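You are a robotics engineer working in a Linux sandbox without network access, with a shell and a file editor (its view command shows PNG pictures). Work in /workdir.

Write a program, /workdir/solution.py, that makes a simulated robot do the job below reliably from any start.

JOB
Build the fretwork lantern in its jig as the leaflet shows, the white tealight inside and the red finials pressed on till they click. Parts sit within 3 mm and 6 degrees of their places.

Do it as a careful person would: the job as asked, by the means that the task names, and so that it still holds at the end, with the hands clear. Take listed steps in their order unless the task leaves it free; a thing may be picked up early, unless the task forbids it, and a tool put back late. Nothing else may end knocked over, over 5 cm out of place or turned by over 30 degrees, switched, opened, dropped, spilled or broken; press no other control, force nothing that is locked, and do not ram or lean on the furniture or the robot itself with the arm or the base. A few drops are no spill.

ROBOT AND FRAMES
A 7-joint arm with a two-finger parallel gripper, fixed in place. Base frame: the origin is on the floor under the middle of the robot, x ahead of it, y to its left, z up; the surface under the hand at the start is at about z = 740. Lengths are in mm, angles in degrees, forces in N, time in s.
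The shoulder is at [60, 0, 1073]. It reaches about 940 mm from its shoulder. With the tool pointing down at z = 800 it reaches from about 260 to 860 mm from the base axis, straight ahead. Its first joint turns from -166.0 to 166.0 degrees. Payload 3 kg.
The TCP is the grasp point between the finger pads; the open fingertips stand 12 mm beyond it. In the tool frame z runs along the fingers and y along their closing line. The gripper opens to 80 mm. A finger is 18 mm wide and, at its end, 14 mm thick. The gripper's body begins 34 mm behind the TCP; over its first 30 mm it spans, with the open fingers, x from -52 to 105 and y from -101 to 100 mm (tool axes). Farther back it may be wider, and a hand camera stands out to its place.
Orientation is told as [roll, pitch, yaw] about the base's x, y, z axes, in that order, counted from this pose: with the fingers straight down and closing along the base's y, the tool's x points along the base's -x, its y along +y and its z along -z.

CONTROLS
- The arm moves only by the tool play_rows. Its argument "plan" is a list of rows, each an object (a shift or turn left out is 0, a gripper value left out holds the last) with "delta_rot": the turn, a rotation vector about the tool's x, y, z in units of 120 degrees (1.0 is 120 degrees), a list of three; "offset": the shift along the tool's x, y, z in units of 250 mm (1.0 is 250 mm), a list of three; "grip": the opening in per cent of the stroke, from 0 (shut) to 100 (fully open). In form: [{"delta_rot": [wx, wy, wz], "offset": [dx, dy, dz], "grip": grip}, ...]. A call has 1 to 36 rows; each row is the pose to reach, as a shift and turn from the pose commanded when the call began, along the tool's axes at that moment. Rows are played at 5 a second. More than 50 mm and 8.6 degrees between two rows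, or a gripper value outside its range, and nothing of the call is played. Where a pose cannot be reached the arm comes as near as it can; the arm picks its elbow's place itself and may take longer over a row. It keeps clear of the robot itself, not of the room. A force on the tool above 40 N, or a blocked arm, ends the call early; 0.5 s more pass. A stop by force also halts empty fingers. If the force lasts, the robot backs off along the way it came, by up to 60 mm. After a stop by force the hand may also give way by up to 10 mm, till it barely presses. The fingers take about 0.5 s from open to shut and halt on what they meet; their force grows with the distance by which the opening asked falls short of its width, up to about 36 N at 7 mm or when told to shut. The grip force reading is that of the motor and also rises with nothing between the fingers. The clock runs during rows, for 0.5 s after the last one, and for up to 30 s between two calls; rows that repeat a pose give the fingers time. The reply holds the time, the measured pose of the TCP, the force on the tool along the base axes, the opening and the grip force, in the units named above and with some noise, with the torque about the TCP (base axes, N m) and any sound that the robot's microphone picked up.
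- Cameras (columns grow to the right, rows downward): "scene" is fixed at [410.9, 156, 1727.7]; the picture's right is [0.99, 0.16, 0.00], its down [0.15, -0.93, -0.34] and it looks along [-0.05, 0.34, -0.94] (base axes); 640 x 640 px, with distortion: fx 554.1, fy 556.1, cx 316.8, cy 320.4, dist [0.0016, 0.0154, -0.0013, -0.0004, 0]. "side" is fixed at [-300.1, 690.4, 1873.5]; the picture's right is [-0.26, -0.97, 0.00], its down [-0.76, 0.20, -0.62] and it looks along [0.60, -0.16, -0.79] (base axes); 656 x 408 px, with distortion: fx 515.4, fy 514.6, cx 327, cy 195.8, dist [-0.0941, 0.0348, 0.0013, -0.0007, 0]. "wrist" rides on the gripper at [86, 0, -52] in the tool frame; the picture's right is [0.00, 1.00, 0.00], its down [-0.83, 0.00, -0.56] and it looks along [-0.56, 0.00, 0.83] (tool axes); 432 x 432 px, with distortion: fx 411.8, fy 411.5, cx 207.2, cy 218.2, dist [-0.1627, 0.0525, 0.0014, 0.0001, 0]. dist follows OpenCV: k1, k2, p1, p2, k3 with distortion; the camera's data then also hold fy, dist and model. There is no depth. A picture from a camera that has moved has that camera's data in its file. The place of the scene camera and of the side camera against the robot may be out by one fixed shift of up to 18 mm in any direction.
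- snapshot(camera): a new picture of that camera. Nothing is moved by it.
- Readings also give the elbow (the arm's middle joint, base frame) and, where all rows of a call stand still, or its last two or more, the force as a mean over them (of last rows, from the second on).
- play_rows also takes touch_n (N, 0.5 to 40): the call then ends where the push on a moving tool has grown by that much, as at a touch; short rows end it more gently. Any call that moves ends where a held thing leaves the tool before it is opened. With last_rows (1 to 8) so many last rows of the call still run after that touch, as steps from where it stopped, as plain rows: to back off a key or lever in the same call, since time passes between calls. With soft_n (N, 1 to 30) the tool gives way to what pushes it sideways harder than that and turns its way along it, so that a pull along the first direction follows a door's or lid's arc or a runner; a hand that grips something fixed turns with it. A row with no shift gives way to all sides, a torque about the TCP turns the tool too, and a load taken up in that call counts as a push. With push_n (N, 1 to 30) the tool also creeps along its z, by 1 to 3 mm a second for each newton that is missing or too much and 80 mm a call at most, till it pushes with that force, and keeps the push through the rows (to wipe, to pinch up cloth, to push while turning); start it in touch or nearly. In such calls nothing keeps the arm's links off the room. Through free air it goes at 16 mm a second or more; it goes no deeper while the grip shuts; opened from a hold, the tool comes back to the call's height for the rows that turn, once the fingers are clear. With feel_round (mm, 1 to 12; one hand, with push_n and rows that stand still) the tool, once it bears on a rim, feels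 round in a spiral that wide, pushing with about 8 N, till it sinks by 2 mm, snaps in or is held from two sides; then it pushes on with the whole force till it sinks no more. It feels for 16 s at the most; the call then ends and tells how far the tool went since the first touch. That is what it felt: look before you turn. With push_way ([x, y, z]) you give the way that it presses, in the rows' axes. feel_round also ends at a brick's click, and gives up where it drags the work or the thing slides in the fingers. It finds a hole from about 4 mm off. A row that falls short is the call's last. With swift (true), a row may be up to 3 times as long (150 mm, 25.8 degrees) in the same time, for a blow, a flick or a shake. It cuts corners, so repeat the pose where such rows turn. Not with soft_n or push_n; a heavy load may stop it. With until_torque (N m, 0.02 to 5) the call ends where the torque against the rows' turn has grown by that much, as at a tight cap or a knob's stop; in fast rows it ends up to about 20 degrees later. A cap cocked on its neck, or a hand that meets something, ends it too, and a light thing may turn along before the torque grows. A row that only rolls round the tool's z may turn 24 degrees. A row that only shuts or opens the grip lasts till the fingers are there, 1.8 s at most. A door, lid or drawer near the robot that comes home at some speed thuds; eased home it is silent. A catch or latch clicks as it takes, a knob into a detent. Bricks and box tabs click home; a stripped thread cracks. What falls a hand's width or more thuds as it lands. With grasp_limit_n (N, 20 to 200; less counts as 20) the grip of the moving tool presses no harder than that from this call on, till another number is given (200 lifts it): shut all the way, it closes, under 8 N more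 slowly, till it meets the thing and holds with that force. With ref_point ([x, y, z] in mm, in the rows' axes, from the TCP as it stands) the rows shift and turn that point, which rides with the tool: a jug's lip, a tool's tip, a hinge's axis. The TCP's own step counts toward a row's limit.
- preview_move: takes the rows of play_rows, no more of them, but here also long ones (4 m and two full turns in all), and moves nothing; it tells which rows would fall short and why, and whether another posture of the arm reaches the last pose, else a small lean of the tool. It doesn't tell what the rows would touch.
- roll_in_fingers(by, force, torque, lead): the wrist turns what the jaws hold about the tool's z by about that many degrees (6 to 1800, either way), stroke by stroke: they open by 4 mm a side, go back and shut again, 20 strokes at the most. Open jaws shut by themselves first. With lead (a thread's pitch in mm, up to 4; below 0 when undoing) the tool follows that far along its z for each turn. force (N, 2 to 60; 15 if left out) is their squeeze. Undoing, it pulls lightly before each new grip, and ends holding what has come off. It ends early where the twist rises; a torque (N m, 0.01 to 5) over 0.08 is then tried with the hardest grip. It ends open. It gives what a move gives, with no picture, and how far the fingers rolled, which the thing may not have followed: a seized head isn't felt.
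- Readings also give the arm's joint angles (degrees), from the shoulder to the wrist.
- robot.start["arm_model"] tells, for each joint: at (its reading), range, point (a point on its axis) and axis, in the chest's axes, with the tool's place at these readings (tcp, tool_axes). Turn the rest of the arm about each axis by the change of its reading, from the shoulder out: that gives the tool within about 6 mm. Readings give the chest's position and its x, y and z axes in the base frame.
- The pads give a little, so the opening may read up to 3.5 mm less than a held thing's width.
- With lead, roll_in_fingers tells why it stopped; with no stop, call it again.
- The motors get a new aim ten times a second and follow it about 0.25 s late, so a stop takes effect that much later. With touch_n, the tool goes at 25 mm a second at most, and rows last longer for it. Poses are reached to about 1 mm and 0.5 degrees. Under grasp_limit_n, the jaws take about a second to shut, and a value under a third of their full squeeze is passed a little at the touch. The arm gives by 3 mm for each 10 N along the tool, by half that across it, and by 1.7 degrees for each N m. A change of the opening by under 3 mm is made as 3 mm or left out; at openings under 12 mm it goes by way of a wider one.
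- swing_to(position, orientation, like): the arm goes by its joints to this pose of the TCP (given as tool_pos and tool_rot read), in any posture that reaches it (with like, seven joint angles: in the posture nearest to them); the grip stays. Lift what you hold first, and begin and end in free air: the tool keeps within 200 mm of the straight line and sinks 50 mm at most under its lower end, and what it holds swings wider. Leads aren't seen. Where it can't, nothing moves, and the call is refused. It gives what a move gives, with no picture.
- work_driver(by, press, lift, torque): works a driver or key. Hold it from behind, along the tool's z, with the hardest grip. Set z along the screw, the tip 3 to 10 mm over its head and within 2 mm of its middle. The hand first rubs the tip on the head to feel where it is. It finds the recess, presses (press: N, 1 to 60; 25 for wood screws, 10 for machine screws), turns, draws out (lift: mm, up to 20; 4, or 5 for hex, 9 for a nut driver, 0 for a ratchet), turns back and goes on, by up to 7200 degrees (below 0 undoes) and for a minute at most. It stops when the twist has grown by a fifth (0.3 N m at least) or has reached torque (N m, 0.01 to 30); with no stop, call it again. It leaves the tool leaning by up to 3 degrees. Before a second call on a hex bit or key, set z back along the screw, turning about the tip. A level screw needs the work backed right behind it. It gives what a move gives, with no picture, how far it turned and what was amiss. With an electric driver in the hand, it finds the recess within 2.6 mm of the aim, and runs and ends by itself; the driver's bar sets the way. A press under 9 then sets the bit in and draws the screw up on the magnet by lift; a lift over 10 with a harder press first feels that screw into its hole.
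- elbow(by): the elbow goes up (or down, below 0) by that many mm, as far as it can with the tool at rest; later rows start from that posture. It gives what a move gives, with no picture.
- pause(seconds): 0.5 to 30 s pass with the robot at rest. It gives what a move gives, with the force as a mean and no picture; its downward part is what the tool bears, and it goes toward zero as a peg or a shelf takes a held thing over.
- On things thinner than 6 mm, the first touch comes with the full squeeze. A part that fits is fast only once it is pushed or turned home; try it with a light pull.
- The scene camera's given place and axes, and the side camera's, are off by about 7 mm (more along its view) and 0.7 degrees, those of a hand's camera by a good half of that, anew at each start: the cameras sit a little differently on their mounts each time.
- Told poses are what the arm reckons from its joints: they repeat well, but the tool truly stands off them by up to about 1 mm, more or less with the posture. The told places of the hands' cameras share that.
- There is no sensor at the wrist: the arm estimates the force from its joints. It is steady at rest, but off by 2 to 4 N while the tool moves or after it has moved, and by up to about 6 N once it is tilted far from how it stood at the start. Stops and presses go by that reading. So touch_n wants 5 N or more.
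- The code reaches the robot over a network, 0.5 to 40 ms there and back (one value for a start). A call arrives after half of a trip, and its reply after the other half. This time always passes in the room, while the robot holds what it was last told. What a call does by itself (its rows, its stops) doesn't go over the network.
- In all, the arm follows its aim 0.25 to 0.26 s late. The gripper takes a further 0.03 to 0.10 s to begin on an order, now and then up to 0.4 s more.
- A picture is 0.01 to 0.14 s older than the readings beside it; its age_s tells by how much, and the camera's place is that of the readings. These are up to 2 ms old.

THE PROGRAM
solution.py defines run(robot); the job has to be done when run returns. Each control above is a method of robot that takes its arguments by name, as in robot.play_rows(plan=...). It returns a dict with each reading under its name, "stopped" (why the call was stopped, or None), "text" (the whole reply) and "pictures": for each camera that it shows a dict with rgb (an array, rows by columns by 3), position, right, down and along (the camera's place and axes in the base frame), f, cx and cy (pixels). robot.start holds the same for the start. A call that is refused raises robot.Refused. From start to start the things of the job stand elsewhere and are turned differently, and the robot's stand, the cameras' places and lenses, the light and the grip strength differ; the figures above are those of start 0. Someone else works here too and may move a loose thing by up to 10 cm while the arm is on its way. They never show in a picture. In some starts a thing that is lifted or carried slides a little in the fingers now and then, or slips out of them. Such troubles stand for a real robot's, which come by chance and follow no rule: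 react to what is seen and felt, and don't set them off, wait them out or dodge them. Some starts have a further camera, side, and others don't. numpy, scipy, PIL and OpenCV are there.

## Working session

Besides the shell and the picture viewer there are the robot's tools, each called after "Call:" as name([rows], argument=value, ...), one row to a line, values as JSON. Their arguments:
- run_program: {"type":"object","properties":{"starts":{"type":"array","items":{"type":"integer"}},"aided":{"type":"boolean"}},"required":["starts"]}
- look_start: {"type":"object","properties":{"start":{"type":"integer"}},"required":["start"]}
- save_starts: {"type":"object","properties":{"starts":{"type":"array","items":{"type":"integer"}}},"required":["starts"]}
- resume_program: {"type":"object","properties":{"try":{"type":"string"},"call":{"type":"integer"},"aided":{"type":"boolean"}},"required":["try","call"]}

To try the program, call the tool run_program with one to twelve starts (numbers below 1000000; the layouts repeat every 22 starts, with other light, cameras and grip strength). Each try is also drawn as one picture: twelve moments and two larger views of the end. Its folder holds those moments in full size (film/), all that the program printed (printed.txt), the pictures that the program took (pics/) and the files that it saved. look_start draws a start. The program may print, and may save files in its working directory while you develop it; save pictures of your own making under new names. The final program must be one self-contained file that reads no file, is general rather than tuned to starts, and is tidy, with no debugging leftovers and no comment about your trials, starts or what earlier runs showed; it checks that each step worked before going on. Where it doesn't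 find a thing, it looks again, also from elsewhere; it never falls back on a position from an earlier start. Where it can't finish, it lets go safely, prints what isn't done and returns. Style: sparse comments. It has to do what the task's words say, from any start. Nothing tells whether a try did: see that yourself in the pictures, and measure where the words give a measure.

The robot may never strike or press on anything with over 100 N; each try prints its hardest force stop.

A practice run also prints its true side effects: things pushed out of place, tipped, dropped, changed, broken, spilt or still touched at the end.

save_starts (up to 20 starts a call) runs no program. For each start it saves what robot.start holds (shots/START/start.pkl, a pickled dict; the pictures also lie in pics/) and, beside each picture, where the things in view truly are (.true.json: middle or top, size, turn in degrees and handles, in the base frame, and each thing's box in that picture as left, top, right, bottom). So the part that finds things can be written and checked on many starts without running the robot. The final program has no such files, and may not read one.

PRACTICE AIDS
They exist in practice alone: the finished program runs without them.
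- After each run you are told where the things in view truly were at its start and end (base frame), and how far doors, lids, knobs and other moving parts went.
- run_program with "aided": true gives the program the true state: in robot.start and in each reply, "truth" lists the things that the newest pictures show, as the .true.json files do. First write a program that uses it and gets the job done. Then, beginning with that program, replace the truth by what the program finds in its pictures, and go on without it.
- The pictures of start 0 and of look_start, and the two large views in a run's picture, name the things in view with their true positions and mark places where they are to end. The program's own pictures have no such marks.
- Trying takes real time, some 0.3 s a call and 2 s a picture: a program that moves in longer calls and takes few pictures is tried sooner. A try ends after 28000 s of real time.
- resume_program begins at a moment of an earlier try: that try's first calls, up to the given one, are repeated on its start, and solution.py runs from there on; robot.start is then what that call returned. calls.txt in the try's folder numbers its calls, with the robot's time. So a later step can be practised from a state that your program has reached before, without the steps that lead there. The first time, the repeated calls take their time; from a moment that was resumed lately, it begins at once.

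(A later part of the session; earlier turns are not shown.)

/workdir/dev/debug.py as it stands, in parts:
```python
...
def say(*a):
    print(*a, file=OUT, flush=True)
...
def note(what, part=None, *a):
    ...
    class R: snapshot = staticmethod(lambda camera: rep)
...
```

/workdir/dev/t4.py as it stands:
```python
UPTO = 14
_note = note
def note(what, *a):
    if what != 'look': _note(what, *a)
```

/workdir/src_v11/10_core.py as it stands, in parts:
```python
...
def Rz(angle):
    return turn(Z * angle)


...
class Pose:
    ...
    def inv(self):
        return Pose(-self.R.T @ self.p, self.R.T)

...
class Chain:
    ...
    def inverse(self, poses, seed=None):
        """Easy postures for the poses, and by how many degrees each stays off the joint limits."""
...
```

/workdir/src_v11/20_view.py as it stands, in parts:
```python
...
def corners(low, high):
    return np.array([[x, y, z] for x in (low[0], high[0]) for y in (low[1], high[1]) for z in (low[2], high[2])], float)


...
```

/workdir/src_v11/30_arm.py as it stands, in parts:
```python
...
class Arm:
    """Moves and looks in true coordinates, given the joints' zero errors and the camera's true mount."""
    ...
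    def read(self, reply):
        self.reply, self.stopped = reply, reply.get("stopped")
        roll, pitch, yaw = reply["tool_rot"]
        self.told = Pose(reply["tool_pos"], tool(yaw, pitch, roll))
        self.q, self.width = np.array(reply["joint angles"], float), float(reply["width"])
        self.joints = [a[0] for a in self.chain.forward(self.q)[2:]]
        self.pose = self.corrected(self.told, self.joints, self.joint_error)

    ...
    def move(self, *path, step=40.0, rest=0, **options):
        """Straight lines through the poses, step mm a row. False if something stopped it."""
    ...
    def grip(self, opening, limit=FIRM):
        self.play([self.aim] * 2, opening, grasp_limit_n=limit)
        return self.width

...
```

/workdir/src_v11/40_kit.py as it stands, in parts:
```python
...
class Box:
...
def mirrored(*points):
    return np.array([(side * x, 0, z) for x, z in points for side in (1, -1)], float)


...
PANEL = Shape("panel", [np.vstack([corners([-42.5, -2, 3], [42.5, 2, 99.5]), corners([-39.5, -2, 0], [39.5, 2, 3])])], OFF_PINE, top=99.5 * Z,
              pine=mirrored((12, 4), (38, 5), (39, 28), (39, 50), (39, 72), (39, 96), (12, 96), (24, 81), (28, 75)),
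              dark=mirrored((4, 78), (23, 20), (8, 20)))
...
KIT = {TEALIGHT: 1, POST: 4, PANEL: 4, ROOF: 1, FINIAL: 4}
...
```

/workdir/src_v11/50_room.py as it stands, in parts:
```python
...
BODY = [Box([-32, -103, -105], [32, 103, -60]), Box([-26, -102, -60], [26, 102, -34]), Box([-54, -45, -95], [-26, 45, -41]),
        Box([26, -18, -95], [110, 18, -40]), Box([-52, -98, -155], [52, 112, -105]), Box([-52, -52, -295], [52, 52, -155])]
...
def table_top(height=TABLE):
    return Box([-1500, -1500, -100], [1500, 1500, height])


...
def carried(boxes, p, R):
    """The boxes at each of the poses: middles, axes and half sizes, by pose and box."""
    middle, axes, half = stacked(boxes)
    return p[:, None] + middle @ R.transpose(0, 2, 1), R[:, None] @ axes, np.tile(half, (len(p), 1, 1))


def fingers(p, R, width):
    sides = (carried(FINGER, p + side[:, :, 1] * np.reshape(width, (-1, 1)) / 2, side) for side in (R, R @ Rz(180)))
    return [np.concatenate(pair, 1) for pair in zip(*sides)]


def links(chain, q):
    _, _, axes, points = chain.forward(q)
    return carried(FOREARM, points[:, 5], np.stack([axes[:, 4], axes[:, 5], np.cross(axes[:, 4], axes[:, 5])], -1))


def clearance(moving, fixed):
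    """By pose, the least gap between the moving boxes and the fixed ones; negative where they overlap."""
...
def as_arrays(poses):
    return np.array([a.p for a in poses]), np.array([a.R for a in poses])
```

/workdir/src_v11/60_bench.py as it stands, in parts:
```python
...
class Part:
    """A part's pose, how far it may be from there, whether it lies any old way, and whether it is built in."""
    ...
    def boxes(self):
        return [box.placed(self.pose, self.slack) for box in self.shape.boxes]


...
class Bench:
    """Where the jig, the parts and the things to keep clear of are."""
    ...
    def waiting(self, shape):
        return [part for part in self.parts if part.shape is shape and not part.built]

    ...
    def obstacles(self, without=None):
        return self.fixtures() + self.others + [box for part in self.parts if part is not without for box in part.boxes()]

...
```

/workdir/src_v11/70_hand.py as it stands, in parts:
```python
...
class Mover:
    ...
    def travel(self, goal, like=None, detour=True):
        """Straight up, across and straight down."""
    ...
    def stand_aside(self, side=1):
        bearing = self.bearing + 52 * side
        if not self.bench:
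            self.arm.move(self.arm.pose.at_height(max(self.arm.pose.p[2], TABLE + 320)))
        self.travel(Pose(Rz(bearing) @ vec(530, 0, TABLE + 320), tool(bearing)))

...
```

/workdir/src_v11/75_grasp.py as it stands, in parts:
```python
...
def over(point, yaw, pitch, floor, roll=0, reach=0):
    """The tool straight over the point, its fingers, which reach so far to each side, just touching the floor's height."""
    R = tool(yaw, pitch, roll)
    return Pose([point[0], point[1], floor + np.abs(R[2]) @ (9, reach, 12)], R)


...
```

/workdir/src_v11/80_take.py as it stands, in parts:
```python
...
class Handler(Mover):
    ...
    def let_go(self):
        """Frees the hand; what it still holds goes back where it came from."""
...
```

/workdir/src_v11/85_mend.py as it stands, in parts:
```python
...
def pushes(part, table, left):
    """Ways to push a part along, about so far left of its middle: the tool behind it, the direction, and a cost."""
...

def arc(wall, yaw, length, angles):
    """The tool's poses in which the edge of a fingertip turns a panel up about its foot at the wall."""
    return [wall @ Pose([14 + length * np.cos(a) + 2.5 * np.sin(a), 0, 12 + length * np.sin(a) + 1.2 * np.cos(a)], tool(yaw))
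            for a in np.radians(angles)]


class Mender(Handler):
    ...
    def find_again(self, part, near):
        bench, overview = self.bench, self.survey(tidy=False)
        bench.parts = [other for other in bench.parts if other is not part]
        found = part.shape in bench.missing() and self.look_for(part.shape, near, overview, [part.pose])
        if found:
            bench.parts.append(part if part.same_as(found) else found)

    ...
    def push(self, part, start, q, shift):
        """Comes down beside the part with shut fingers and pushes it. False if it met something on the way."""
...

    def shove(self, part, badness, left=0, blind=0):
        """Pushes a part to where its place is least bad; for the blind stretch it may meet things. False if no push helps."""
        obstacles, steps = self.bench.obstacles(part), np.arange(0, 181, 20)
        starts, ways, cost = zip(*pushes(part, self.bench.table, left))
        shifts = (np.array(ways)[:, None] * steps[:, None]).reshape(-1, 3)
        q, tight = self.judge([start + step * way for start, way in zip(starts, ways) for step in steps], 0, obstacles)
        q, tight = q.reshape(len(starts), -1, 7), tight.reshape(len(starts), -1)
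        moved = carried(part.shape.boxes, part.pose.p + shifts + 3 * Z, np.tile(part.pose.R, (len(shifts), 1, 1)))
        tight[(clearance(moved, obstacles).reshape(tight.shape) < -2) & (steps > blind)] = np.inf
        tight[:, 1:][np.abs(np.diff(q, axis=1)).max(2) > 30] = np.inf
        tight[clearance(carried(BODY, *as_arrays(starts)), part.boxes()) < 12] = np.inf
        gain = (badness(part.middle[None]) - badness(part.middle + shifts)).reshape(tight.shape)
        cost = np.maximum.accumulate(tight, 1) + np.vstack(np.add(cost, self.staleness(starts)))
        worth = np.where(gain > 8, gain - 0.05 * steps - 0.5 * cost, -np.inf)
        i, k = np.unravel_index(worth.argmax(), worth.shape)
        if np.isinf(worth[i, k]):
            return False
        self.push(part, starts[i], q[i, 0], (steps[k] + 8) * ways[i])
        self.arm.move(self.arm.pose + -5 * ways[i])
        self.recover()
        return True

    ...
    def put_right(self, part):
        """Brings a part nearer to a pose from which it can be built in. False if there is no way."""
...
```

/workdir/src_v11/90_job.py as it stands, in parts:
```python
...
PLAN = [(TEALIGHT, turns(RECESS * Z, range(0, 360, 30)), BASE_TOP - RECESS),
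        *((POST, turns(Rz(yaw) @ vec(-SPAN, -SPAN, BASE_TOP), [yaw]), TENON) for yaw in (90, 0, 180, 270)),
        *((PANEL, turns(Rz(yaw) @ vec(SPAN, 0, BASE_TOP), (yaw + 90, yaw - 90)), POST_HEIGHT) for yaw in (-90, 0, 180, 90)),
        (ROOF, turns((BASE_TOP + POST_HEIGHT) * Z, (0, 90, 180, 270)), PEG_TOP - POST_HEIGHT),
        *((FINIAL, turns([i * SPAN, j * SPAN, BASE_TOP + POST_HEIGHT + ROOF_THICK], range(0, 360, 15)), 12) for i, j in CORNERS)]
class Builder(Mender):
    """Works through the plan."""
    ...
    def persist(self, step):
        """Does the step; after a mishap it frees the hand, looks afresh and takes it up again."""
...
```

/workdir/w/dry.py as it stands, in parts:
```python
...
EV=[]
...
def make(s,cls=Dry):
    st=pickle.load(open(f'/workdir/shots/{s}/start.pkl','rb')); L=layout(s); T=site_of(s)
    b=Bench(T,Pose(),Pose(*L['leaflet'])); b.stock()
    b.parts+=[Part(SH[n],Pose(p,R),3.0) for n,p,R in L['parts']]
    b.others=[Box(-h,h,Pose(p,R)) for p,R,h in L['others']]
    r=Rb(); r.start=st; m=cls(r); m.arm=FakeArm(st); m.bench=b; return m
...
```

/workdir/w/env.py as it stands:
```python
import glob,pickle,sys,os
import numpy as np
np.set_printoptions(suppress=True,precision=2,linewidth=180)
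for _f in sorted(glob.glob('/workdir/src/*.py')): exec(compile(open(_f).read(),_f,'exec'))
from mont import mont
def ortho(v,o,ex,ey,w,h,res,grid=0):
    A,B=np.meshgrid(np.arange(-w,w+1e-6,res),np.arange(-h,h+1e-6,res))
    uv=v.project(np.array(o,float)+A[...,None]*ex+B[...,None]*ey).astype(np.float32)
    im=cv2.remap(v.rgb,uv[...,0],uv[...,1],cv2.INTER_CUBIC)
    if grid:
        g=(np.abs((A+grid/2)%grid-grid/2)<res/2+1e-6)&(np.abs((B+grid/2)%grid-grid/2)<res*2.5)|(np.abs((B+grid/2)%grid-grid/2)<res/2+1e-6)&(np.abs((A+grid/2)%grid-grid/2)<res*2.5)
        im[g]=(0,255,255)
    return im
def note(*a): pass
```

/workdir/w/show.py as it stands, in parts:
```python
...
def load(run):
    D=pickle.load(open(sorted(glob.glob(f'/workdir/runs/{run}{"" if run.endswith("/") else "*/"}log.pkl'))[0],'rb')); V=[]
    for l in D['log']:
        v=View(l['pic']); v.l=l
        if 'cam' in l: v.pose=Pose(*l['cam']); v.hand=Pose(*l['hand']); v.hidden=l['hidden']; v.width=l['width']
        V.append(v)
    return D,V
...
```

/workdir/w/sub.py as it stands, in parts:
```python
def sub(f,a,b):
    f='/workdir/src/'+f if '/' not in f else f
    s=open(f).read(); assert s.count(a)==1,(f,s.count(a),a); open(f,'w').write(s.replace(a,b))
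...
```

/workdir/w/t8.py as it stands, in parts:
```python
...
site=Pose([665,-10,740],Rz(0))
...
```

```bash
cd /workdir && cp runs/050_start160/state.txt dev/s160.py && grep -n "note(" src/85_mend.py src/90_job.py | cut -c1-170
cat > w/ed.py <<'EOF'
from sub import *
sub('85_mend.py','''def arc(wall, yaw, length, angles):''','''def drags(part, site):
    """Ways to drag a panel that lies about flat: the tool's lowest pose over a point of its frame, the direction, and a cost."""
    frame = part.pose(mirrored((11, 9), (33, 9), (33, 36), (33, 64), (33, 91), (11, 91)))
    for point, bearing, yaw, pitch in itertools.product(frame, range(0, 360, 90), range(0, 360, 90), (0, 20, -20)):
        way = site.R @ Rz(bearing) @ X
        yield over(point, site.yaw + yaw, pitch, site.p[2] + 4), way, 120 + 0.3 * abs(pitch) + 0.2 * np.linalg.norm(np.cross(point - part.middle, way))


def arc(wall, yaw, length, angles):''')
sub('85_mend.py','''    def shove(self, part, badness''','''    def drag(self, part, start, q, shift):
        """Sets the shut fingertips down on the part and draws it along."""
        arm, self.busy = self.arm, part
        self.tried.append(start)
        arm.grip(0)
        self.travel(start + 85 * Z, q)
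        arm.move(start + -3 * Z, step=2.5, touch_n=5)
        note('touched', part, self.bench.site.inv()(arm.pose.p))
        arm.move(arm.pose + shift, step=6, touch_n=12, push_n=6, push_way=(-arm.pose.R[2]).tolist())
        note('dragged', part, self.bench.site.inv()(arm.pose.p), arm.reply['text'][:300])
        arm.aim = arm.pose

    def shove(self, part, badness''')
sub('85_mend.py','''        starts, ways, cost = zip(*pushes(part, self.bench.table, left))
''','''        options = [(self.push, *option) for option in pushes(part, self.bench.table, left)]
        if part.shape is PANEL and abs(part.pose.R[2, 1]) > 0.87 and not left:
            options += [(self.drag, *option) for option in drags(part, self.bench.site)]
        means, starts, ways, cost = zip(*options)
''')
sub('85_mend.py','''        self.push(part, starts[i], q[i, 0], (steps[k] + 8) * ways[i])''','''        means[i](part, starts[i], q[i, 0], (steps[k] + 8) * ways[i])''')
EOF
cd w && python3 ed.py; cd ..
cat > dev/resume.py <<'EOF'

def resumed(robot, built):
    st = STATE; robot.start.update(arm_model=st['arm_model'])
    b = Builder.__new__(Builder); B[0] = b
    b.arm = Arm(robot); b.held = b.hold = b.busy = b.grasp = b.gripped = b.source = None; b.tried = []; b.hopeless = []
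    b.arm.mount, b.arm.joint_error = Pose(*st['mount']), np.array(st['je']); b.arm.read(b.arm.reply); b.arm.aim = b.arm.pose
    b.bench = Bench(Pose(*st['site']), Pose(*st['eye']), Pose(*st['leaflet'])); b.bench.base = Pose(*st['base']); b.bearing = st['bearing']
    b.bench.others = [Box(-np.array(h), h, Pose(*p)) for h, p in st['others']]
    shapes = {s.name: s for s in KIT}
    b.bench.parts = [Part(shapes[n], Pose(*p), s) for n, p, s in st['parts']]
    for shape, places, _ in PLAN[:built]:
        part = b.bench.waiting(shape)[-1]; part.pose, part.slack, part.built = b.bench.base @ places[0], 0.5, True
    return b
EOF
cat > dev/r160.py <<'EOF'

def _run(robot):
    b = resumed(robot, 8)
    part = b.bench.waiting(PANEL)[0]
    b.find_again(part, b.bench.site([0, 90, 0]))
    try:
        while b.progress < 9: b.persist(b.advance)
    except Trouble as e:
        say('TROUBLE', b.progress, e); print('TROUBLE', b.progress, e)
    b.let_go(); b.stand_aside()
EOF
./mk dev/s160.py dev/resume.py dev/r160.py
```

```text
src/85_mend.py:42:            note("looked for", None, shape.name, share, pose and bench.site.inv()(pose(shape.middle)), pose and (bench.site.R.T @ pose.R)[:, 2])
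src/85_mend.py:74:        note("grooves", post, odd)
src/85_mend.py:121:        note("push", part, self.bench.site.inv()(start.p), self.bench.site.R.T @ shift, np.round(arm.reply["tool_rot"]))
src/85_mend.py:188:        note("at wall", part, length, wrap(part.pose.yaw - wall.yaw, 90))
src/90_job.py:72:        note("take down", part, self.progress)
src/90_job.py:93:            note("shut in", part, self.bench.site.inv()(part.middle))
src/90_job.py:138:                note("MISHAP", None, str(mishap))
src/90_job.py:139:                note("look", self.held)
src/90_job.py:156:        note("trace")
1860 solution.py
```

Call:
resume_program(try="049_start160", call=308)

```text
start 160: the program ran to its end; ended at 2908 s after 1565 calls; force stops 0; side effects: none; picture: runs/051_start160/film.png
truly, at the start (base frame, mm): white tealight middle [888.0, -290.0, 748.0], turned -87.0 degrees; lantern roof middle [535.0, -259.0, 755.0], turned -57.0 degrees; grooved post middle [581.0, 210.0, 815.0], turned -90.0 degrees; fretwork panel middle [581.0, 330.0, 794.0], turned -90.0 degrees; grooved post middle [637.0, 210.0, 815.0], turned 0.0 degrees; fretwork panel middle [637.0, 330.0, 794.0], turned -90.0 degrees; grooved post middle [693.0, 210.0, 815.0], turned 0.0 degrees; fretwork panel middle [693.0, 330.0, 794.0], turned -90.0 degrees; grooved post middle [749.0, 210.0, 815.0], turned -90.0 degrees; fretwork panel middle [749.0, 330.0, 794.0], turned -90.0 degrees; red finial middle [763.0, -104.0, 750.0], turned -139.0 degrees; red finial middle [658.0, -95.0, 750.0], turned -161.0 degrees; red finial middle [721.0, -277.0, 750.0], turned 145.0 degrees; red finial middle [606.0, -75.0, 750.0], turned 91.0 degrees; lantern base middle [665.0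, 40.0, 751.0], turned -90.0 degrees
truly, at the end (base frame, mm): white tealight middle [665.0, 39.0, 763.0], turned 54.0 degrees; lantern roof middle [535.0, -259.0, 755.0], turned -57.0 degrees; grooved post middle [614.0, 85.0, 818.0], turned -90.0 degrees; fretwork panel middle [655.0, 125.0, 764.0], turned -146.0 degrees; grooved post middle [713.0, 88.0, 814.0], turned 180.0 degrees; fretwork panel middle [581.0, 330.0, 794.0], turned -90.0 degrees; grooved post middle [617.0, -8.0, 814.0], turned 0.0 degrees; fretwork panel middle [637.0, 330.0, 794.0], turned -90.0 degrees; grooved post middle [712.0, -8.0, 814.0], turned 90.0 degrees; fretwork panel middle [693.0, 331.0, 794.0], turned -90.0 degrees; red finial middle [763.0, -104.0, 750.0], turned -139.0 degrees; red finial middle [658.0, -95.0, 750.0], turned -161.0 degrees; red finial middle [721.0, -277.0, 750.0], turned 145.0 degrees; red finial middle [606.0, -75.0, 750.0], turned 91.0 degrees
TROUBLE 4 the post does not sit in its place
clock 2908.1 real 1744 MB 489
```

```bash
cd /workdir && head -90 runs/051_start160/notes.txt | cut -c1-260
```

```text
 467.0 #3 tracked  [85.6  85.29 84.46] [0.96 0.94 0.96 0.24] z 1079.5 F [-1.  -1.6 -2.9] 
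 467.0 #3 looked for  panel 0.9584664536741214 [-5.42 89.58 22.79] [ 0.4  -0.82  0.4 ] z 1079.5 F [-1.  -1.6 -2.9] 
 492.4 #7 tracked  [166.64 166.64 165.59] [0.91 0.91 0.91 0.17 0.91] z 956.9 F [ 0.5 -0.5 -1.5] 
 492.4 #7 looked for  panel 0.9133333333333333 [-5.38 88.97 21.11] [ 0.4  -0.84  0.37] z 956.9 F [ 0.5 -0.5 -1.5] 
 492.4 #7 take down panel 8 z 956.9 F [ 0.5 -0.5 -1.5] 
 511.9 #8 spot panel 0.66 moved [-0.28 -0.57  0.  ] 0.0 site [-48.36  -0.61  22.  ] 
 518.1 #8 grip panel 3.4 F 33.8 [ 0.1 -0.3 -1.3] err [-0.21  0.4  -0.14  0.3  -0.09  0.07] rot [-0. -0. 90.] q [  2.  21.   2. 126.  -1.  32. -85.]
 530.8 #11 lowered panel [0.44 0.5  0.23] z 834.8 F [-1.1  0.1  1.3] 
 543.0 #13 spot panel 0.65 moved [ 0.6  -0.85  0.  ] 0.6 site [48.52 -0.89 22.  ] 
 550.8 #13 grip panel 3.4 F 34.1 [-0.2  0.6 -0.5] err [-0.2   0.08  0.21  0.    0.01 -0.4 ] rot [ 0.  0. 90.] q [  3.  34.   1. 103.  -0.  42. -86.]
 562.8 #16 lowered panel [ 0.14 -0.28  0.11] z 834.2 F [ 0.3 -1.2  1.6] 
 573.6 #18 spot panel 0.61 moved [ 0.1   0.15 -0.  ] 0.1 site [  0.02 -47.89  22.  ] 
 579.1 #18 grip panel 3.4 F 34.0 [-2.2 -0.9 -1.2] err [-0.21 -0.1   0.33  0.21 -0.1   0.35] rot [-0. -0. -0.] q [ -0.  28.  -1. 115.   0.  37.  -0.]
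 592.6 #21 lowered panel [0.24 0.11 0.05] z 834.0 F [-1.2 -1.5  0.3] 
 602.4 #23 spot post 0.86 moved [ 0.25  0.04 -0.  ] 0.7 site [-47.83  48.    22.  ] 
 609.2 #23 grip post 19.7 F 34.1 [-1.5 -0.3  1.2] err [0.09 0.33 0.25 0.   0.4  0.31] rot [ 0.  0. 89.] q [ 10.  22.  -1. 124.   0.  34. -80.]
 622.0 #26 lowered post [0.73 0.2  0.2 ] z 856.2 F [-2.4 -2.7  2.5] 
 627.7 #28 grooves post [0.72 0.76 0.23 0.12] z 930.5 F [ 0.6 -0.3 -0.1] 
 631.9 #29 spot post 0.85 moved [ 0.55 -0.27  0.  ] 0.1 site [48.47 47.69 22.  ] 
 641.5 #29 grip post 19.7 F 33.9 [-0.8 -0.7 -1.1] err [ 0.69 -0.27  0.11  0.    0.11 -0.1 ] rot [ 0.  0. 90.] q [  7.  35.   1. 102.  -1.  43. -82.]
 642.7    >> stopped in row 3: the held thing left the tool; the commanded pose is now the measured one {} None z 897.0 F [ 0.7 -0.2 -1.6] w 0.0
 642.7 #31 MISHAP  the post slipped in the fingers z 897.0 F [ 0.7 -0.2 -1.6] STOP
 642.7 #32 let go post z 897.0 F [ 0.7 -0.2 -1.6] STOP
 667.9 #36 tracked  [57.68 52.87 46.18] [0.62 0.84 0.54 0.61 0.89 0.28 0.87 0.55 0.63 0.47] z 1080.5 F [ 0.4 -0.5 -0.7] 
 667.9 #36 looked for  post 0.8851674641148325 [51.89 44.94 77.81] [ 0.06 -0.06  1.  ] z 1080.5 F [ 0.4 -0.5 -0.7] 
 696.3 #40 tracked  [119.21 117.43 113.39] [0.87 0.43 0.87 0.87 0.41 0.86 0.87 0.41 0.82 0.76 0.87] z 1011.7 F [-0.8  0.  -1.7] 
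 696.3 #40 looked for  post 0.871304347826087 [51.88 44.94 77.95] [ 0.06 -0.06  1.  ] z 1011.7 F [-0.8  0.  -1.7] 
 717.6 #41 spot post 0.88 moved [ 0.01 -0.62 -0.31] 0.3 site [48.73 47.3  27.84] 
 727.8 #41 grip post 19.7 F 33.6 [-2.2 -1.2 -1.5] err [-0.28 -0.14 -0.02  0.25 -0.3   0.19] rot [ 4. -0. 90.] q [  6.  37.   2.  97.  -0.  50. -83.]
 741.3 #44 lowered post [ 0.63 -0.48  0.42] z 856.9 F [-1.8  0.4  3.7] 
 746.4 #46 grooves post [0.11 0.22 0.75 0.7 ] z 931.2 F [-0.4 -0.1 -0.3] 
 750.4 #47 spot post 0.88 moved [ 0.21 -0.07 -0.  ] 0.1 site [ 84.24 170.18  22.  ] 
 758.4 #47 grip post 19.7 F 33.9 [-1.2 -0.2  2.2] err [ 0.17 -0.19 -1.02  0.1   0.01 -0.33] rot [-0.  0. 90.] q [ 15.  45.   2.  84.  -2.  51. -72.]
 772.7 #50 lowered post [-0.49  0.01  7.97] z 864.1 F [-2.1 -1.3  1.3] STOP
 783.3 #51 press post None [ 0.19 -0.16  5.79] z 902.2 F [-0.3 -0.2 -0.2] STOP
 789.0 #51 press post None [ 0.49 -0.36  4.99] z 901.4 F [-1.7  1.3  1.6] STOP
 790.7 #51 MISHAP  the post does not sit in its place z 960.9 F [-0.3 -2.2 -1.1] 
 790.7 #52 let go  z 960.9 F [-0.3 -2.2 -1.1] 
 812.3 #56 tracked  [56.18 55.63 53.09] [0.86 0.86 0.67 0.86 0.45 0.7  0.66 0.84 0.6  0.2 ] z 1080.2 F [-1.4 -1.4 -1.5] 
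 812.3 #56 looked for  post 0.8632075471698113 [52.38 44.55 77.34] [ 0.08 -0.07  0.99] z 1080.2 F [-1.4 -1.4 -1.5] 
 839.5 #60 tracked  [125.06 125.05 117.15] [0.87 0.77 0.76 0.87 0.77 0.85 0.87 0.41 0.71 0.35 0.88] z 1011.7 F [-1.4 -1.6  1.4] 
 839.5 #60 looked for  post 0.8763066202090593 [52.38 44.46 77.19] [ 0.08 -0.07  0.99] z 1011.7 F [-1.4 -1.6  1.4] 
 863.2 #61 spot post 0.90 moved [-0.09 -0.27 -0.07] 0.1 site [48.44 47.83 27.41] 
 870.3 #61 grip post 19.7 F 33.9 [-0.1  0.1 -0.6] err [-0.56  0.21  0.09  0.35  0.21 -0.02] rot [ 4.  0. 90.] q [  6.  37.   1.  96.  -1.  51. -83.]
 871.5    >> stopped in row 3: the held thing left the tool; the commanded pose is now the measured one {} None z 901.6 F [-1.   1.8 -0.4] w 0.0
 871.5 #63 MISHAP  the post slipped in the fingers z 901.6 F [-1.   1.8 -0.4] STOP
 871.5 #64 let go post z 901.6 F [-1.   1.8 -0.4] STOP
 895.4 #68 tracked  [58.26 56.26 55.2 ] [0.78 0.85 0.62 0.8  0.83 0.62 0.64 0.39 0.78 0.83] z 1080.0 F [-0.9  0.2 -2. ] 
 895.4 #68 looked for  post 0.8523809523809524 [52.17 44.04 77.15] [ 0.06 -0.06  1.  ] z 1080.0 F [-0.9  0.2 -2. ] 
 923.7 #72 tracked  [126.23 124.12 119.36] [0.85 0.42 0.86 0.86 0.38 0.87 0.86 0.4  0.86 0.86 0.85] z 1011.3 F [-1.4 -0.6 -0.3] 
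 923.7 #72 looked for  post 0.8700173310225303 [52.21 44.17 77.09] [ 0.06 -0.06  1.  ] z 1011.3 F [-1.4 -0.6 -0.3] 
 944.2 #73 spot post 0.92 moved [ 0.51 -0.86 -0.09] 1.0 site [48.95 46.97 27.32] 
 952.2 #73 grip post 19.7 F 33.9 [-2.4 -0.3 -0.4] err [ 0.43  0.12 -0.06  0.29 -0.3   0.11] rot [ 3. -0. 90.] q [  6.  36.   2.  97.  -0.  49. -83.]
 963.7 #76 lowered post [-0.37  0.84 -0.16] z 856.2 F [-0.4 -0.3  3.8] 
 968.8 #78 grooves post [0.1  0.21 0.76 0.69] z 930.9 F [ 0.1 -1.1  0.2] 
 972.8 #79 spot post 0.84 moved [ 0.05 -0.    0.  ] 0.1 site [ 83.99 169.93  22.  ] 
 980.3 #79 grip post 19.7 F 34.2 [ 1.  -1.2 -1.1] err [-0.38  0.16 -0.12  0.1   0.01  0.01] rot [-0.  0. 90.] q [ 16.  45.   1.  84.  -1.  51. -72.]
 993.9 #82 lowered post [ 0.31 -0.13  6.07] z 862.6 F [-0.2 -2.   1.4] STOP
1004.4 #83 press post None [ 0.69 -0.56  5.09] z 901.5 F [-1.6 -0.5  1.4] STOP
1010.3 #83 press post None [0.39 0.04 4.29] z 900.7 F [ 1.3 -0.5  1.1] STOP
1012.0 #83 MISHAP  the post does not sit in its place z 960.2 F [-0.6 -0.3 -1.1] 
1012.0 #84 let go  z 960.2 F [-0.6 -0.3 -1.1] 
1034.8 #88 tracked  [56.67 55.49 53.02] [0.76 0.76 0.64 0.89 0.47 0.69 0.68 0.88 0.63 0.36] z 1079.9 F [-1.6 -0.8 -1.3] 
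1034.8 #88 looked for  post 0.8857142857142857 [52.33 43.94 76.43] [ 0.07 -0.07  1.  ] z 1079.9 F [-1.6 -0.8 -1.3] 
1062.2 #92 tracked  [117.26 113.05  98.13] [0.86 0.86 0.36 0.86 0.36 0.86 0.86 0.86 0.37 0.44 0.86] z 1010.9 F [ 0.6 -0.1 -1.2] 
1062.2 #92 looked for  post 0.8641114982578397 [52.39 43.88 76.23] [ 0.07 -0.07  1.  ] z 1010.9 F [ 0.6 -0.1 -1.2] 
1084.9 #93 spot post 0.89 moved [-0.16 -0.4   0.12] 0.2 site [48.79 46.9  26.59] 
1092.1 #93 grip post 19.7 F 34.4 [-1.4 -0.9 -1. ] err [-0.16  0.19 -0.14  0.05  0.02 -0.1 ] rot [ 4.  0. 90.] q [  6.  37.   2.  96.  -1.  51. -83.]
1103.4 #96 lowered post [-0.17 -0.28 -0.43] z 856.4 F [-0.6 -0.4  3.1] 
1108.5 #98 grooves post [0.11 0.19 0.8  0.72] z 931.2 F [-0.7 -2.1 -0.1] 
1112.5 #99 spot post 0.84 moved [0.34 0.04 0.  ] 0.2 site [ 84.22 170.15  22.  ] 
1119.0 #99 grip post 19.7 F 34.4 [-0.3  0.3 -0.3] err [-0.46 -0.01  0.58  0.1   0.01  0.15] rot [-0.  0. 90.] q [ 16.  45.   1.  84.  -1.  51. -72.]
1129.8 #102 lowered post [ 0.41 -0.01  3.67] z 859.4 F [-2.7 -2.4  8.3] 
1141.1 #103 press post None [0.89 0.35 3.19] z 899.6 F [ 0.  -0.9  1.5] STOP
1147.3 #103 press post None [-0.21 -0.45  2.99] z 899.4 F [-0.1 -1.4  0.1] STOP
1149.0 #103 MISHAP  the post does not sit in its place z 961.0 F [-0.2 -1.9 -0.1] 
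1149.0 #104 let go  z 961.0 F [-0.2 -1.9 -0.1] 
1171.9 #108 tracked  [37.58 31.82 30.6 ] [0.6  0.41 0.34 0.5  0.68 0.83 0.43 0.32 0.26 0.41] z 1079.6 F [-0.7 -0.9 -2.6] 
1171.9 #108 looked for  post 0.8349514563106796 [50.71 44.83 75.14] [ 0.05 -0.06  1.  ] z 1079.6 F [-0.7 -0.9 -2.6] 
1199.8 #112 tracked  [89.68 84.21 80.39] [0.85 0.51 0.38 0.53 0.3  0.34 0.36 0.88 0.39 0.89 0.89] z 1009.4 F [-1.3 -1.4 -0.5] 
1199.8 #112 looked for  post 0.8853615520282186 [50.73 44.88 74.98] [ 0.05 -0.06  1.  ] z 1009.4 F [-1.3 -1.4 -0.5] 
1221.9 #113 spot post 0.88 moved [ 0.08 -0.29 -0.07] 0.2 site [48.4  47.46 25.04] 
1230.8 #113 grip post 19.7 F 34.0 [-1.4  1.4 -1.1] err [-0.27  0.15 -0.1  -0.02 -0.09  0.08] rot [ 3. -0. 90.] q [  5.  36.   2.  98.  -1.  48. -83.]
1232.0    >> stopped in row 3: the held thing left the tool; the commanded pose is now the measured one {} None z 899.9 F [-1.  -0.6 -0.2] w 0.0
1232.0 #115 MISHAP  the post slipped in the fingers z 899.9 F [-1.  -0.6 -0.2] STOP
1232.0 #116 let go post z 899.9 F [-1.  -0.6 -0.2] STOP
1255.4 #120 tracked  [47.51 42.97 38.42] [0.54 0.84 0.41 0.8  0.59 0.4  0.55 0.55 0.43 0.85] z 1080.2 F [-1.2 -2.5 -1.4] 
1255.4 #120 looked for  post 0.8543689320388349 [50.43 45.67 75.22] [ 0.05 -0.04  1.  ] z 1080.2 F [-1.2 -2.5 -1.4] 
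1280.8 #124 tracked  [115.88 110.69  98.15] [0.88 0.46 0.88 0.88 0.79 0.43 0.36 0.55 0.35 0.88 0.89] z 1009.5 F [-0.3 -2.  -1.6] 
1280.8 #124 looked for  post 0.8853615520282186 [50.48 45.8  75.19] [ 0.05 -0.04  1.  ] z 1009.5 F [-0.3 -2.  -1.6] 
```

```bash
cd /workdir && cat w/hunt.py | head -40; sed -n 1,40p w/t21.py; grep -n "def shove" -A26 src/85_mend.py
```

```text
from show import *
def hunts(run):
    D,V=load(run); out=[]
    for i,v in enumerate(V):
        for h in v.l.get('hunts',[]):
            b=Bench(Pose(*D['site']),Pose(*h['eye']),Pose(*h['leaflet'])); b.base=Pose(*D['base'])
            b.others=[Box(-hh,hh,Pose(p,R)) for p,R,hh in h['others']]
            for n,p,R,sl,bu in h['parts']:
                q=Part(SH[n],Pose(p,R),sl); q.built=bu; b.parts.append(q)
            sc=[u for u in V[:i+1] if u.l.get('scene')][-1]; sc.pose=b.site@b.eye
            views=[sc]+V[h['first']:h.get('last',len(V))]
            shape=SH[h['shape']]
            tr=[t for u in views for t in u.l['truth'] or [] if shape.name in t['name']]
            known=[p.middle for p in b.parts if p.shape is shape]
            tr=[t for t in tr if all(np.linalg.norm(np.array(t['centre'])-k)>8 for k in known)]
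            out.append((b,shape,views,tr[0] if tr else None,i))
    return out
def evid(v,shape):
    im=v.rgb.copy()
    for c,col in zip(shape.dabs,((0,255,0),(255,0,255))):
        im[v.evidence[c]>0.5]=col
    return im
if __name__=='__main__':
    ims=[]
    for run,k in eval(sys.argv[1]):
        b,shape,views,t,i=hunts(run)[k]
        for v in views[:4]:
            b.weigh(v,shape); ims+=[evid(v,shape) if len(sys.argv)>2 else v.rgb]
    mont(ims,4,'/workdir/w/a.png',400)
from t8 import *
def case(s,at,yaw,z=0,nposts=3):
    m=make(s); b=m.bench; t=b.waiting(TEALIGHT)[0]; t.pose=b.base@PLAN[0][1][0]; t.built=True
    P=b.waiting(POST)[::-1]
    for i in range(nposts): P[i].pose=b.base@PLAN[1+i][1][0]; P[i].built=True
    p=P[nposts]; p.astray=True; p.pose=b.site@Pose([*at,z],Rz(yaw))@AT_REST[POST]; return m,b,p
def whypush(m,b,p):
    obs=b.obstacles(p); S,W,C=zip(*pushes(p,b.table,0)); pp,R=as_arrays(S); T=table_top(b.table)
    tips=clearance(fingers(pp,R,0),obs); body=clearance(carried(BODY,pp,R),obs+[T]); q,spare=m.arm.chain.inverse(S); wr=clearance(links(m.arm.chain,q),obs+[T]); own=clearance(carried(BODY,pp,R),p.boxes())
    mg=np.min([tips-0.8,body-2.5,spare-4,wr-5,own-12],0); print('  starts',(mg>0).sum())
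    for i in np.argsort(-mg)[:4]: print('  ',b.site.inv()(pp[i]).round(),(b.site.R.T@R[i])[:,2].round(2),(b.site.R.T@R[i])[:,1].round(2),'way',(b.site.R.T@W[i]).round(1),'tips',tips[i].round(1),'body',body[i].round(1),'spare',spare[i].round(),'wr',wr[i].round(),own[i].round())
if __name__=='__main__':
  for at,yaw in (((-4,222),0),((-4,222),180),((-4,213),0),((30,204),180)):
    m,b,p=case(18,at,yaw); print(at,yaw); why(m,p,any_grasps(p,b.table)); whypush(m,b,p); EV.clear(); print('   ',m.put_right(p),EV)
144:    def shove(self, part, badness, left=0, blind=0):
145-        """Pushes a part to where its place is least bad; for the blind stretch it may meet things. False if no push helps."""
146-        obstacles, steps = self.bench.obstacles(part), np.arange(0, 181, 20)
147-        options = [(self.push, *option) for option in pushes(part, self.bench.table, left)]
148-        if part.shape is PANEL and abs(part.pose.R[2, 1]) > 0.87 and not left:
149-            options += [(self.drag, *option) for option in drags(part, self.bench.site)]
150-        means, starts, ways, cost = zip(*options)
151-        shifts = (np.array(ways)[:, None] * steps[:, None]).reshape(-1, 3)
152-        q, tight = self.judge([start + step * way for start, way in zip(starts, ways) for step in steps], 0, obstacles)
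153-        q, tight = q.reshape(len(starts), -1, 7), tight.reshape(len(starts), -1)
154-        moved = carried(part.shape.boxes, part.pose.p + shifts + 3 * Z, np.tile(part.pose.R, (len(shifts), 1, 1)))
155-        tight[(clearance(moved, obstacles).reshape(tight.shape) < -2) & (steps > blind)] = np.inf
156-        tight[:, 1:][np.abs(np.diff(q, axis=1)).max(2) > 30] = np.inf
157-        tight[clearance(carried(BODY, *as_arrays(starts)), part.boxes()) < 12] = np.inf
158-        gain = (badness(part.middle[None]) - badness(part.middle + shifts)).reshape(tight.shape)
159-        cost = np.maximum.accumulate(tight, 1) + np.vstack(np.add(cost, self.staleness(starts)))
160-        worth = np.where(gain > 8, gain - 0.05 * steps - 0.5 * cost, -np.inf)
161-        i, k = np.unravel_index(worth.argmax(), worth.shape)
162-        if np.isinf(worth[i, k]):
163-            return False
164-        means[i](part, starts[i], q[i, 0], (steps[k] + 8) * ways[i])
165-        self.arm.move(self.arm.pose + -5 * ways[i])
166-        self.recover()
167-        return True
168-
169-    def make_room(self, part):
170-        """Pushes a part away from other things, within easy reach. False if no push helps."""
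```

```bash
cd /workdir && cat w/t8.py | head -60; cat w/show.py | head -30; python3 - <<'EOF'
import cv2,glob,numpy as np
fs=sorted(glob.glob('/workdir/runs/051_start160/pics/*wrist.png'),key=lambda f:int(f.split('/')[-1].split('_')[0]))
print([f.split('/')[-1] for f in fs[:12]])
ims=[cv2.imread(f) for f in fs[4:8]+fs[36:38]]
cv2.imwrite('/workdir/w/m.png',np.vstack([np.hstack(ims[:3]),np.hstack(ims[3:])]))
EOF
```

```text
from t4 import *
site=Pose([665,-10,740],Rz(0))
def why(m,part,G=None):
    G=G or loose_grasps(part); obs=m.bench.obstacles(part)
    p,R=as_arrays([g.pose for g in G]); T=table_top(m.bench.table)
    tips=clearance(fingers(p,R,[g.opening for g in G]),obs); body=clearance(carried(BODY,p,R),obs); bt=clearance(carried(BODY,p,R),[T])
    q,spare=m.arm.chain.inverse([g.pose for g in G]); wr=clearance(links(m.arm.chain,q),obs+[T])
    mg=np.min([tips-0.8,body-2.5,bt-2.5,spare-4,wr-5],0); print('  feasible',(mg>0).sum())
    for i in np.argsort(-mg)[:4]: print('  ',m.bench.site.inv()(p[i]).round(),(m.bench.site.R.T@R[i])[:,2].round(2),(m.bench.site.R.T@R[i])[:,1].round(2),'cost',round(G[i].cost),'tips',tips[i].round(1),'body',body[i].round(1),bt[i].round(1),'spare',spare[i].round(),'wr',wr[i].round())
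if __name__=='__main__':
  for run in ('035_start102','033_start80','034_start14'):
    f=sorted(glob.glob(f'runs/{run}/pics/0*_scene.png'))[1].split('/')[-1][:-4]
    m=from_run(run,f,site,14); b=m.bench
    fin=min(b.waiting(FINIAL),key=lambda p:np.linalg.norm(p.middle[:2]-(891,-135)))
    print(run,'leaflet',b.leaflet.p.round(1),round(b.leaflet.yaw,1),'finial',site.inv()(fin.middle).round(1),round(heading(fin.pose.R[:,2])),[(site.inv()(o.pose.p).round()[:2],o.half.round()[:2]) for o in b.others])
    why(m,fin); EV.clear(); print('  ',m.lay_aside(fin) or m.make_room(fin),EV)
from env import *
SH={s.name:s for s in (TEALIGHT,POST,PANEL,ROOF,FINIAL)}
def load(run):
    D=pickle.load(open(sorted(glob.glob(f'/workdir/runs/{run}{"" if run.endswith("/") else "*/"}log.pkl'))[0],'rb')); V=[]
    for l in D['log']:
        v=View(l['pic']); v.l=l
        if 'cam' in l: v.pose=Pose(*l['cam']); v.hand=Pose(*l['hand']); v.hidden=l['hidden']; v.width=l['width']
        V.append(v)
    return D,V
def dots(im,v,pts,col,k):
    for u in v.project(pts): cv2.circle(im,tuple(np.rint((u+.5)*k-.5).astype(int).tolist()),1,col,-1)
def draw(v,size):
    k=size/v.rgb.shape[0]; im=cv2.resize(v.rgb,(size,size),interpolation=cv2.INTER_CUBIC)
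    for what,name,a,pp in v.l.get('notes',[]):
        if what in('spot','hold','check') and len(a)>1:
            P=Pose(*a[1]); P=v.hand@P if what=='hold' else P
            dots(im,v,P(SH[name].edges(v,P).at[::2]),(0,255,255),k)
    return im
if __name__=='__main__':
    D,V=load(sys.argv[1]); idx=list(eval(sys.argv[2])); size=int(sys.argv[4])
    mont([draw(V[i],size) for i in idx],int(sys.argv[3]),'/workdir/w/a.png',None,idx)
['356_wrist.png', '359_wrist.png', '362_wrist.png', '366_wrist.png', '369_wrist.png', '372_wrist.png', '375_wrist.png', '380_wrist.png', '385_wrist.png', '387_wrist.png', '391_wrist.png', '398_wrist.png']
```

View /workdir/w/m.png

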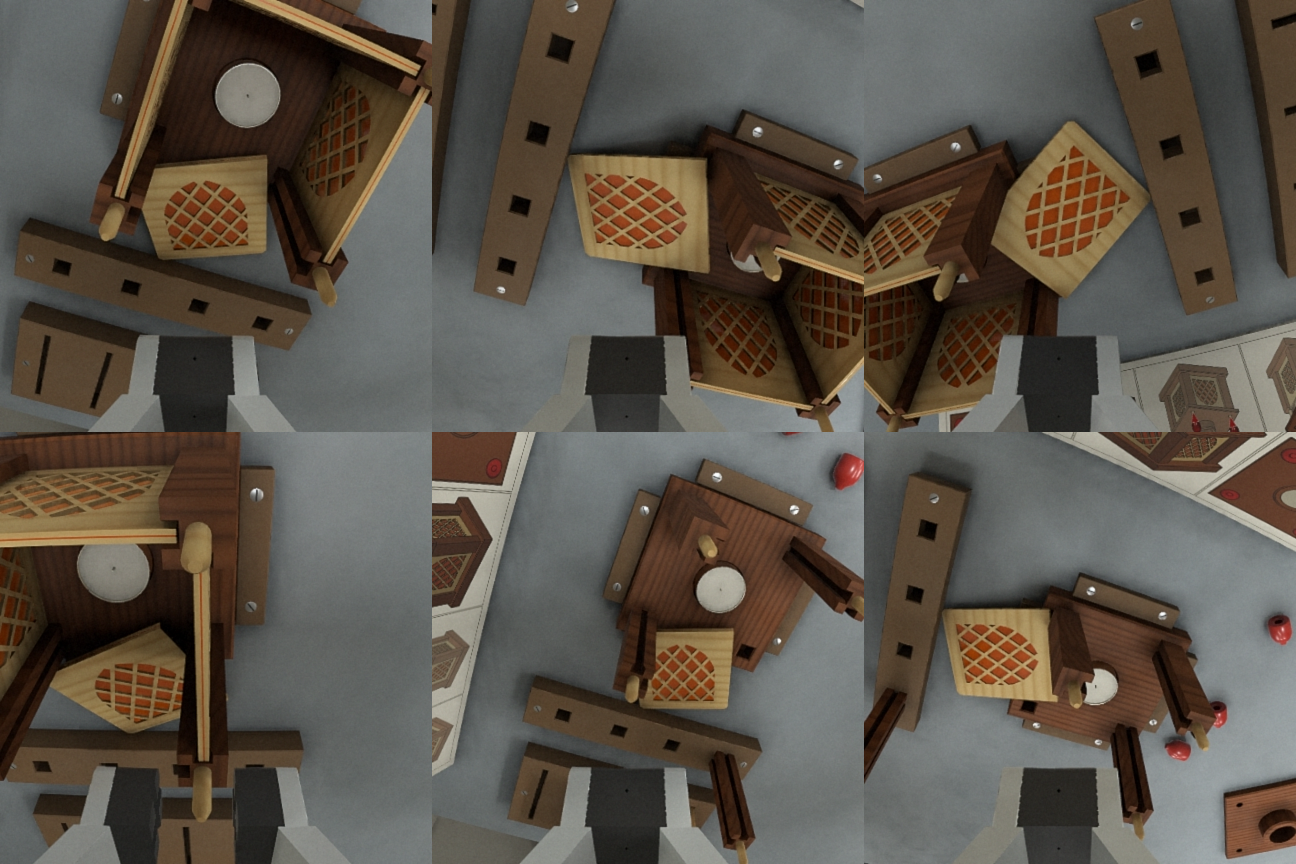

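```bash
cd /workdir && cat w/t4.py | head -50; cat w/env.py; cat > w/t25.py <<'EOF'
from t8 import *
from show import load
exec(open('/workdir/dev/s160.py').read())
def bench160(built):
    st=STATE; m=make(160%22); b=m.bench=Bench(Pose(*st['site']), Pose(*st['eye']), Pose(*st['leaflet'])); b.base=Pose(*st['base']); m.bearing=st['bearing']
    b.others=[Box(-np.array(h), h, Pose(*p)) for h, p in st['others']]
    shapes={s.name:s for s in KIT}; b.parts=[Part(shapes[n], Pose(*p), s) for n,p,s in st['parts']]
    for shape, places, _ in PLAN[:built]:
        part=b.waiting(shape)[-1]; part.pose, part.slack, part.built = b.base@places[0], 0.5, True
    return m,b
D,V=load('051_start160/')
pp=[n[3] for v in V for n in v.l.get('notes',[]) if n[0]=='take down'][0]
P=Pose(*pp)
def whydrag(m,b,p):
    obs=b.obstacles(p); S,W,C=zip(*drags(p,b.site)); pp,R=as_arrays(S); T=table_top(b.table)
    tips=clearance(fingers(pp,R,0),obs); body=clearance(carried(BODY,pp,R),obs+[T]); q,spare=m.arm.chain.inverse(S); wr=clearance(links(m.arm.chain,q),obs+[T]); own=clearance(carried(BODY,pp,R),p.boxes())
    mg=np.min([tips-0.8,body-2.5,spare-4,wr-5,own-12],0); print('  starts',(mg>0).sum())
    for i in np.argsort(-mg)[:16:4]: print('  ',b.site.inv()(pp[i]).round(),(b.site.R.T@R[i])[:,2].round(2),(b.site.R.T@R[i])[:,1].round(2),'way',(b.site.R.T@W[i]).round(1),'tips',tips[i].round(1),'body',body[i].round(1),'spare',spare[i].round(),'wr',wr[i].round(),own[i].round())
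    for w in (X,Y,-X,-Y):
        sh=np.outer(range(0,181,20),b.site.R@w); print(w,clearance(carried(p.shape.boxes,p.pose.p+sh+3*Z,np.tile(p.pose.R,(10,1,1))),obs).round(1))
if __name__=='__main__':
  for built in (8,4):
    m,b=bench160(built); p=b.waiting(PANEL)[0]; p.pose=P; p.astray=True
    print((b.site.R.T@P.R).round(2), b.site.inv()(P(corners([-42.5,0,0],[42.5,0,99.5])))[[0,1,4,5]].round())
    whydrag(m,b,p); EV.clear(); print(m.put_right(p),EV)
EOF
python3 w/t25.py
```

```text
from dry import *
import dry, json
def pic(f):
    d=json.load(open(f+'.json')); d['rgb']=cv2.imread(f+'.png')[...,::-1].copy(); return d
def from_run(run,name,site,layout):
    st=pickle.load(open(f'/workdir/shots/{layout}/start.pkl','rb'))
    v=View(pic(f'/workdir/runs/{run}/pics/{name}')); b=Bench.seen_in(v); b.site=b.base=site; b.stock(); b.survey(v)
    r=Rb(); r.start=st; m=Dry(r); m.arm=FakeArm(st); m.bench=b; return m
def case85():
    m=from_run('033_start85','006_scene',Pose([478,534,740],Rz(45)),19); b=m.bench
    fin=min(b.waiting(FINIAL),key=lambda p:np.linalg.norm(p.middle[:2]-(488,699)))
    other=min(b.waiting(FINIAL),key=lambda p:np.linalg.norm(p.middle[:2]-(587,577))); other.pose=b.site@Pose([-175,40,0])@LYING
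    return m,b,fin
if __name__=='__main__':
  for nposts in (0,1,2,4):
    m,b,fin=case85()
    b.parts=[p for p in b.parts if p.shape is not TEALIGHT]
    for k,post in zip((1,0,2,3)[:nposts],b.waiting(POST)[::-1]):
        i,j=CORNERS[k]; post.pose=b.base@Pose([i*SPAN,j*SPAN,BASE_TOP]); post.built=True
    for yaw in (-15,75,165,255):
        fin.pose=Pose([558,639,740],Rz(yaw))@LYING
        EV.clear(); r=m.rank(loose_grasps(fin),b.obstacles(fin))
        old=fin.pose
        ok=m.make_room(fin); fin.pose=old
        print(nposts,yaw,b.site.inv()(fin.middle).round(),'leaf',b.leaflet.p.round(),round(b.leaflet.yaw),[round(c) for c,*_ in r[:3]],ok,EV)
import glob,pickle,sys,os
import numpy as np
np.set_printoptions(suppress=True,precision=2,linewidth=180)
for _f in sorted(glob.glob('/workdir/src/*.py')): exec(compile(open(_f).read(),_f,'exec'))
from mont import mont
def ortho(v,o,ex,ey,w,h,res,grid=0):
    A,B=np.meshgrid(np.arange(-w,w+1e-6,res),np.arange(-h,h+1e-6,res))
    uv=v.project(np.array(o,float)+A[...,None]*ex+B[...,None]*ey).astype(np.float32)
    im=cv2.remap(v.rgb,uv[...,0],uv[...,1],cv2.INTER_CUBIC)
    if grid:
        g=(np.abs((A+grid/2)%grid-grid/2)<res/2+1e-6)&(np.abs((B+grid/2)%grid-grid/2)<res*2.5)|(np.abs((B+grid/2)%grid-grid/2)<res/2+1e-6)&(np.abs((A+grid/2)%grid-grid/2)<res*2.5)
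        im[g]=(0,255,255)
    return im
def note(*a): pass
[[ 0.9   0.14 -0.4 ]
 [ 0.43 -0.34  0.84]
 [-0.02 -0.93 -0.37]] [[-24.  29.  40.]
 [-64. 112.   4.]
 [ 53.  66.  39.]
 [ 13. 149.   2.]]
  starts 24
   [-12. 128.  16.] [ 0.  0. -1.] [1. 0. 0.] way [0. 1. 0.] tips 9.0 body 15.8 spare 21.0 wr 29.0 20.0
   [-12. 128.  18.] [-0.   -0.34 -0.94] [-1.  0. -0.] way [-0. -1.  0.] tips 6.7 body 7.5 spare 56.0 wr 40.0 36.0
   [-32. 119.  16.] [ 0.  0. -1.] [1. 0. 0.] way [-1.  0.  0.] tips 18.2 body 6.3 spare 21.0 wr 39.0 18.0
   [-52. 109.  18.] [ 0.   -0.34 -0.94] [1. 0. 0.] way [-0. -1.  0.] tips 12.8 body 6.1 spare 19.0 wr 40.0 28.0
[1. 0. 0.] [ -1.5  -9.7 -18.2 -22.5 -14.7  -1.5   4.1   1.3 -16.  -33.3]
[0. 1. 0.] [ -1.5 -14.9 -18.8 -18.1 -15.9 -12.1 -20.2 -20.8 -20.8 -20.8]
[-1. -0. -0.] [ -1.5 -18.3 -23.1 -16.5  -7.9  -1.5  -1.5   6.   24.   40. ]
[-0. -1. -0.] [ -1.5 -16.  -13.1 -17.8 -18.7 -22.7 -18.8 -18.8 -18.8 -18.8]
False ['[8pa(-5,89) NO]']
[[ 0.9   0.14 -0.4 ]
 [ 0.43 -0.34  0.84]
 [-0.02 -0.93 -0.37]] [[-24.  29.  40.]
 [-64. 112.   4.]
 [ 53.  66.  39.]
 [ 13. 149.   2.]]
  starts 0
   [ 19. 115.  16.] [ 0.  0. -1.] [-1.  0.  0.] way [1. 0. 0.] tips 20.0 body -2.0 spare 55.0 wr 14.0 13.0
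   [ 19. 115.  16.] [ 0.  0. -1.] [1. 0. 0.] way [1. 0. 0.] tips 20.0 body -2.0 spare 21.0 wr 14.0 15.0
   [-52. 109.  16.] [ 0.  0. -1.] [1. 0. 0.] way [-0. -1.  0.] tips 15.4 body -2.0 spare 22.0 wr 37.0 14.0
   [-12. 128.  16.] [ 0.  0. -1.] [ 0. -1.  0.] way [0. 1. 0.] tips 2.3 body -1.5 spare 45.0 wr 22.0 7.0
[1. 0. 0.] [ -1.5  -9.7 -18.2 -22.5 -14.7  -1.5   4.1   1.3 -16.  -33.3]
[0. 1. 0.] [ -1.5 -14.9 -18.8 -18.1 -15.9 -12.1 -20.2 -20.8 -20.8 -26.5]
[-1. -0. -0.] [-1.5 -1.5 -1.5 -1.5 -1.5 -1.5 -1.5  6.  24.  40. ]
[-0. -1. -0.] [ -1.5 -16.  -13.1 -17.8 -18.7 -18.8 -18.8 -18.8 -18.8 -18.8]
False ['[4pa(-5,89) NO]']
```

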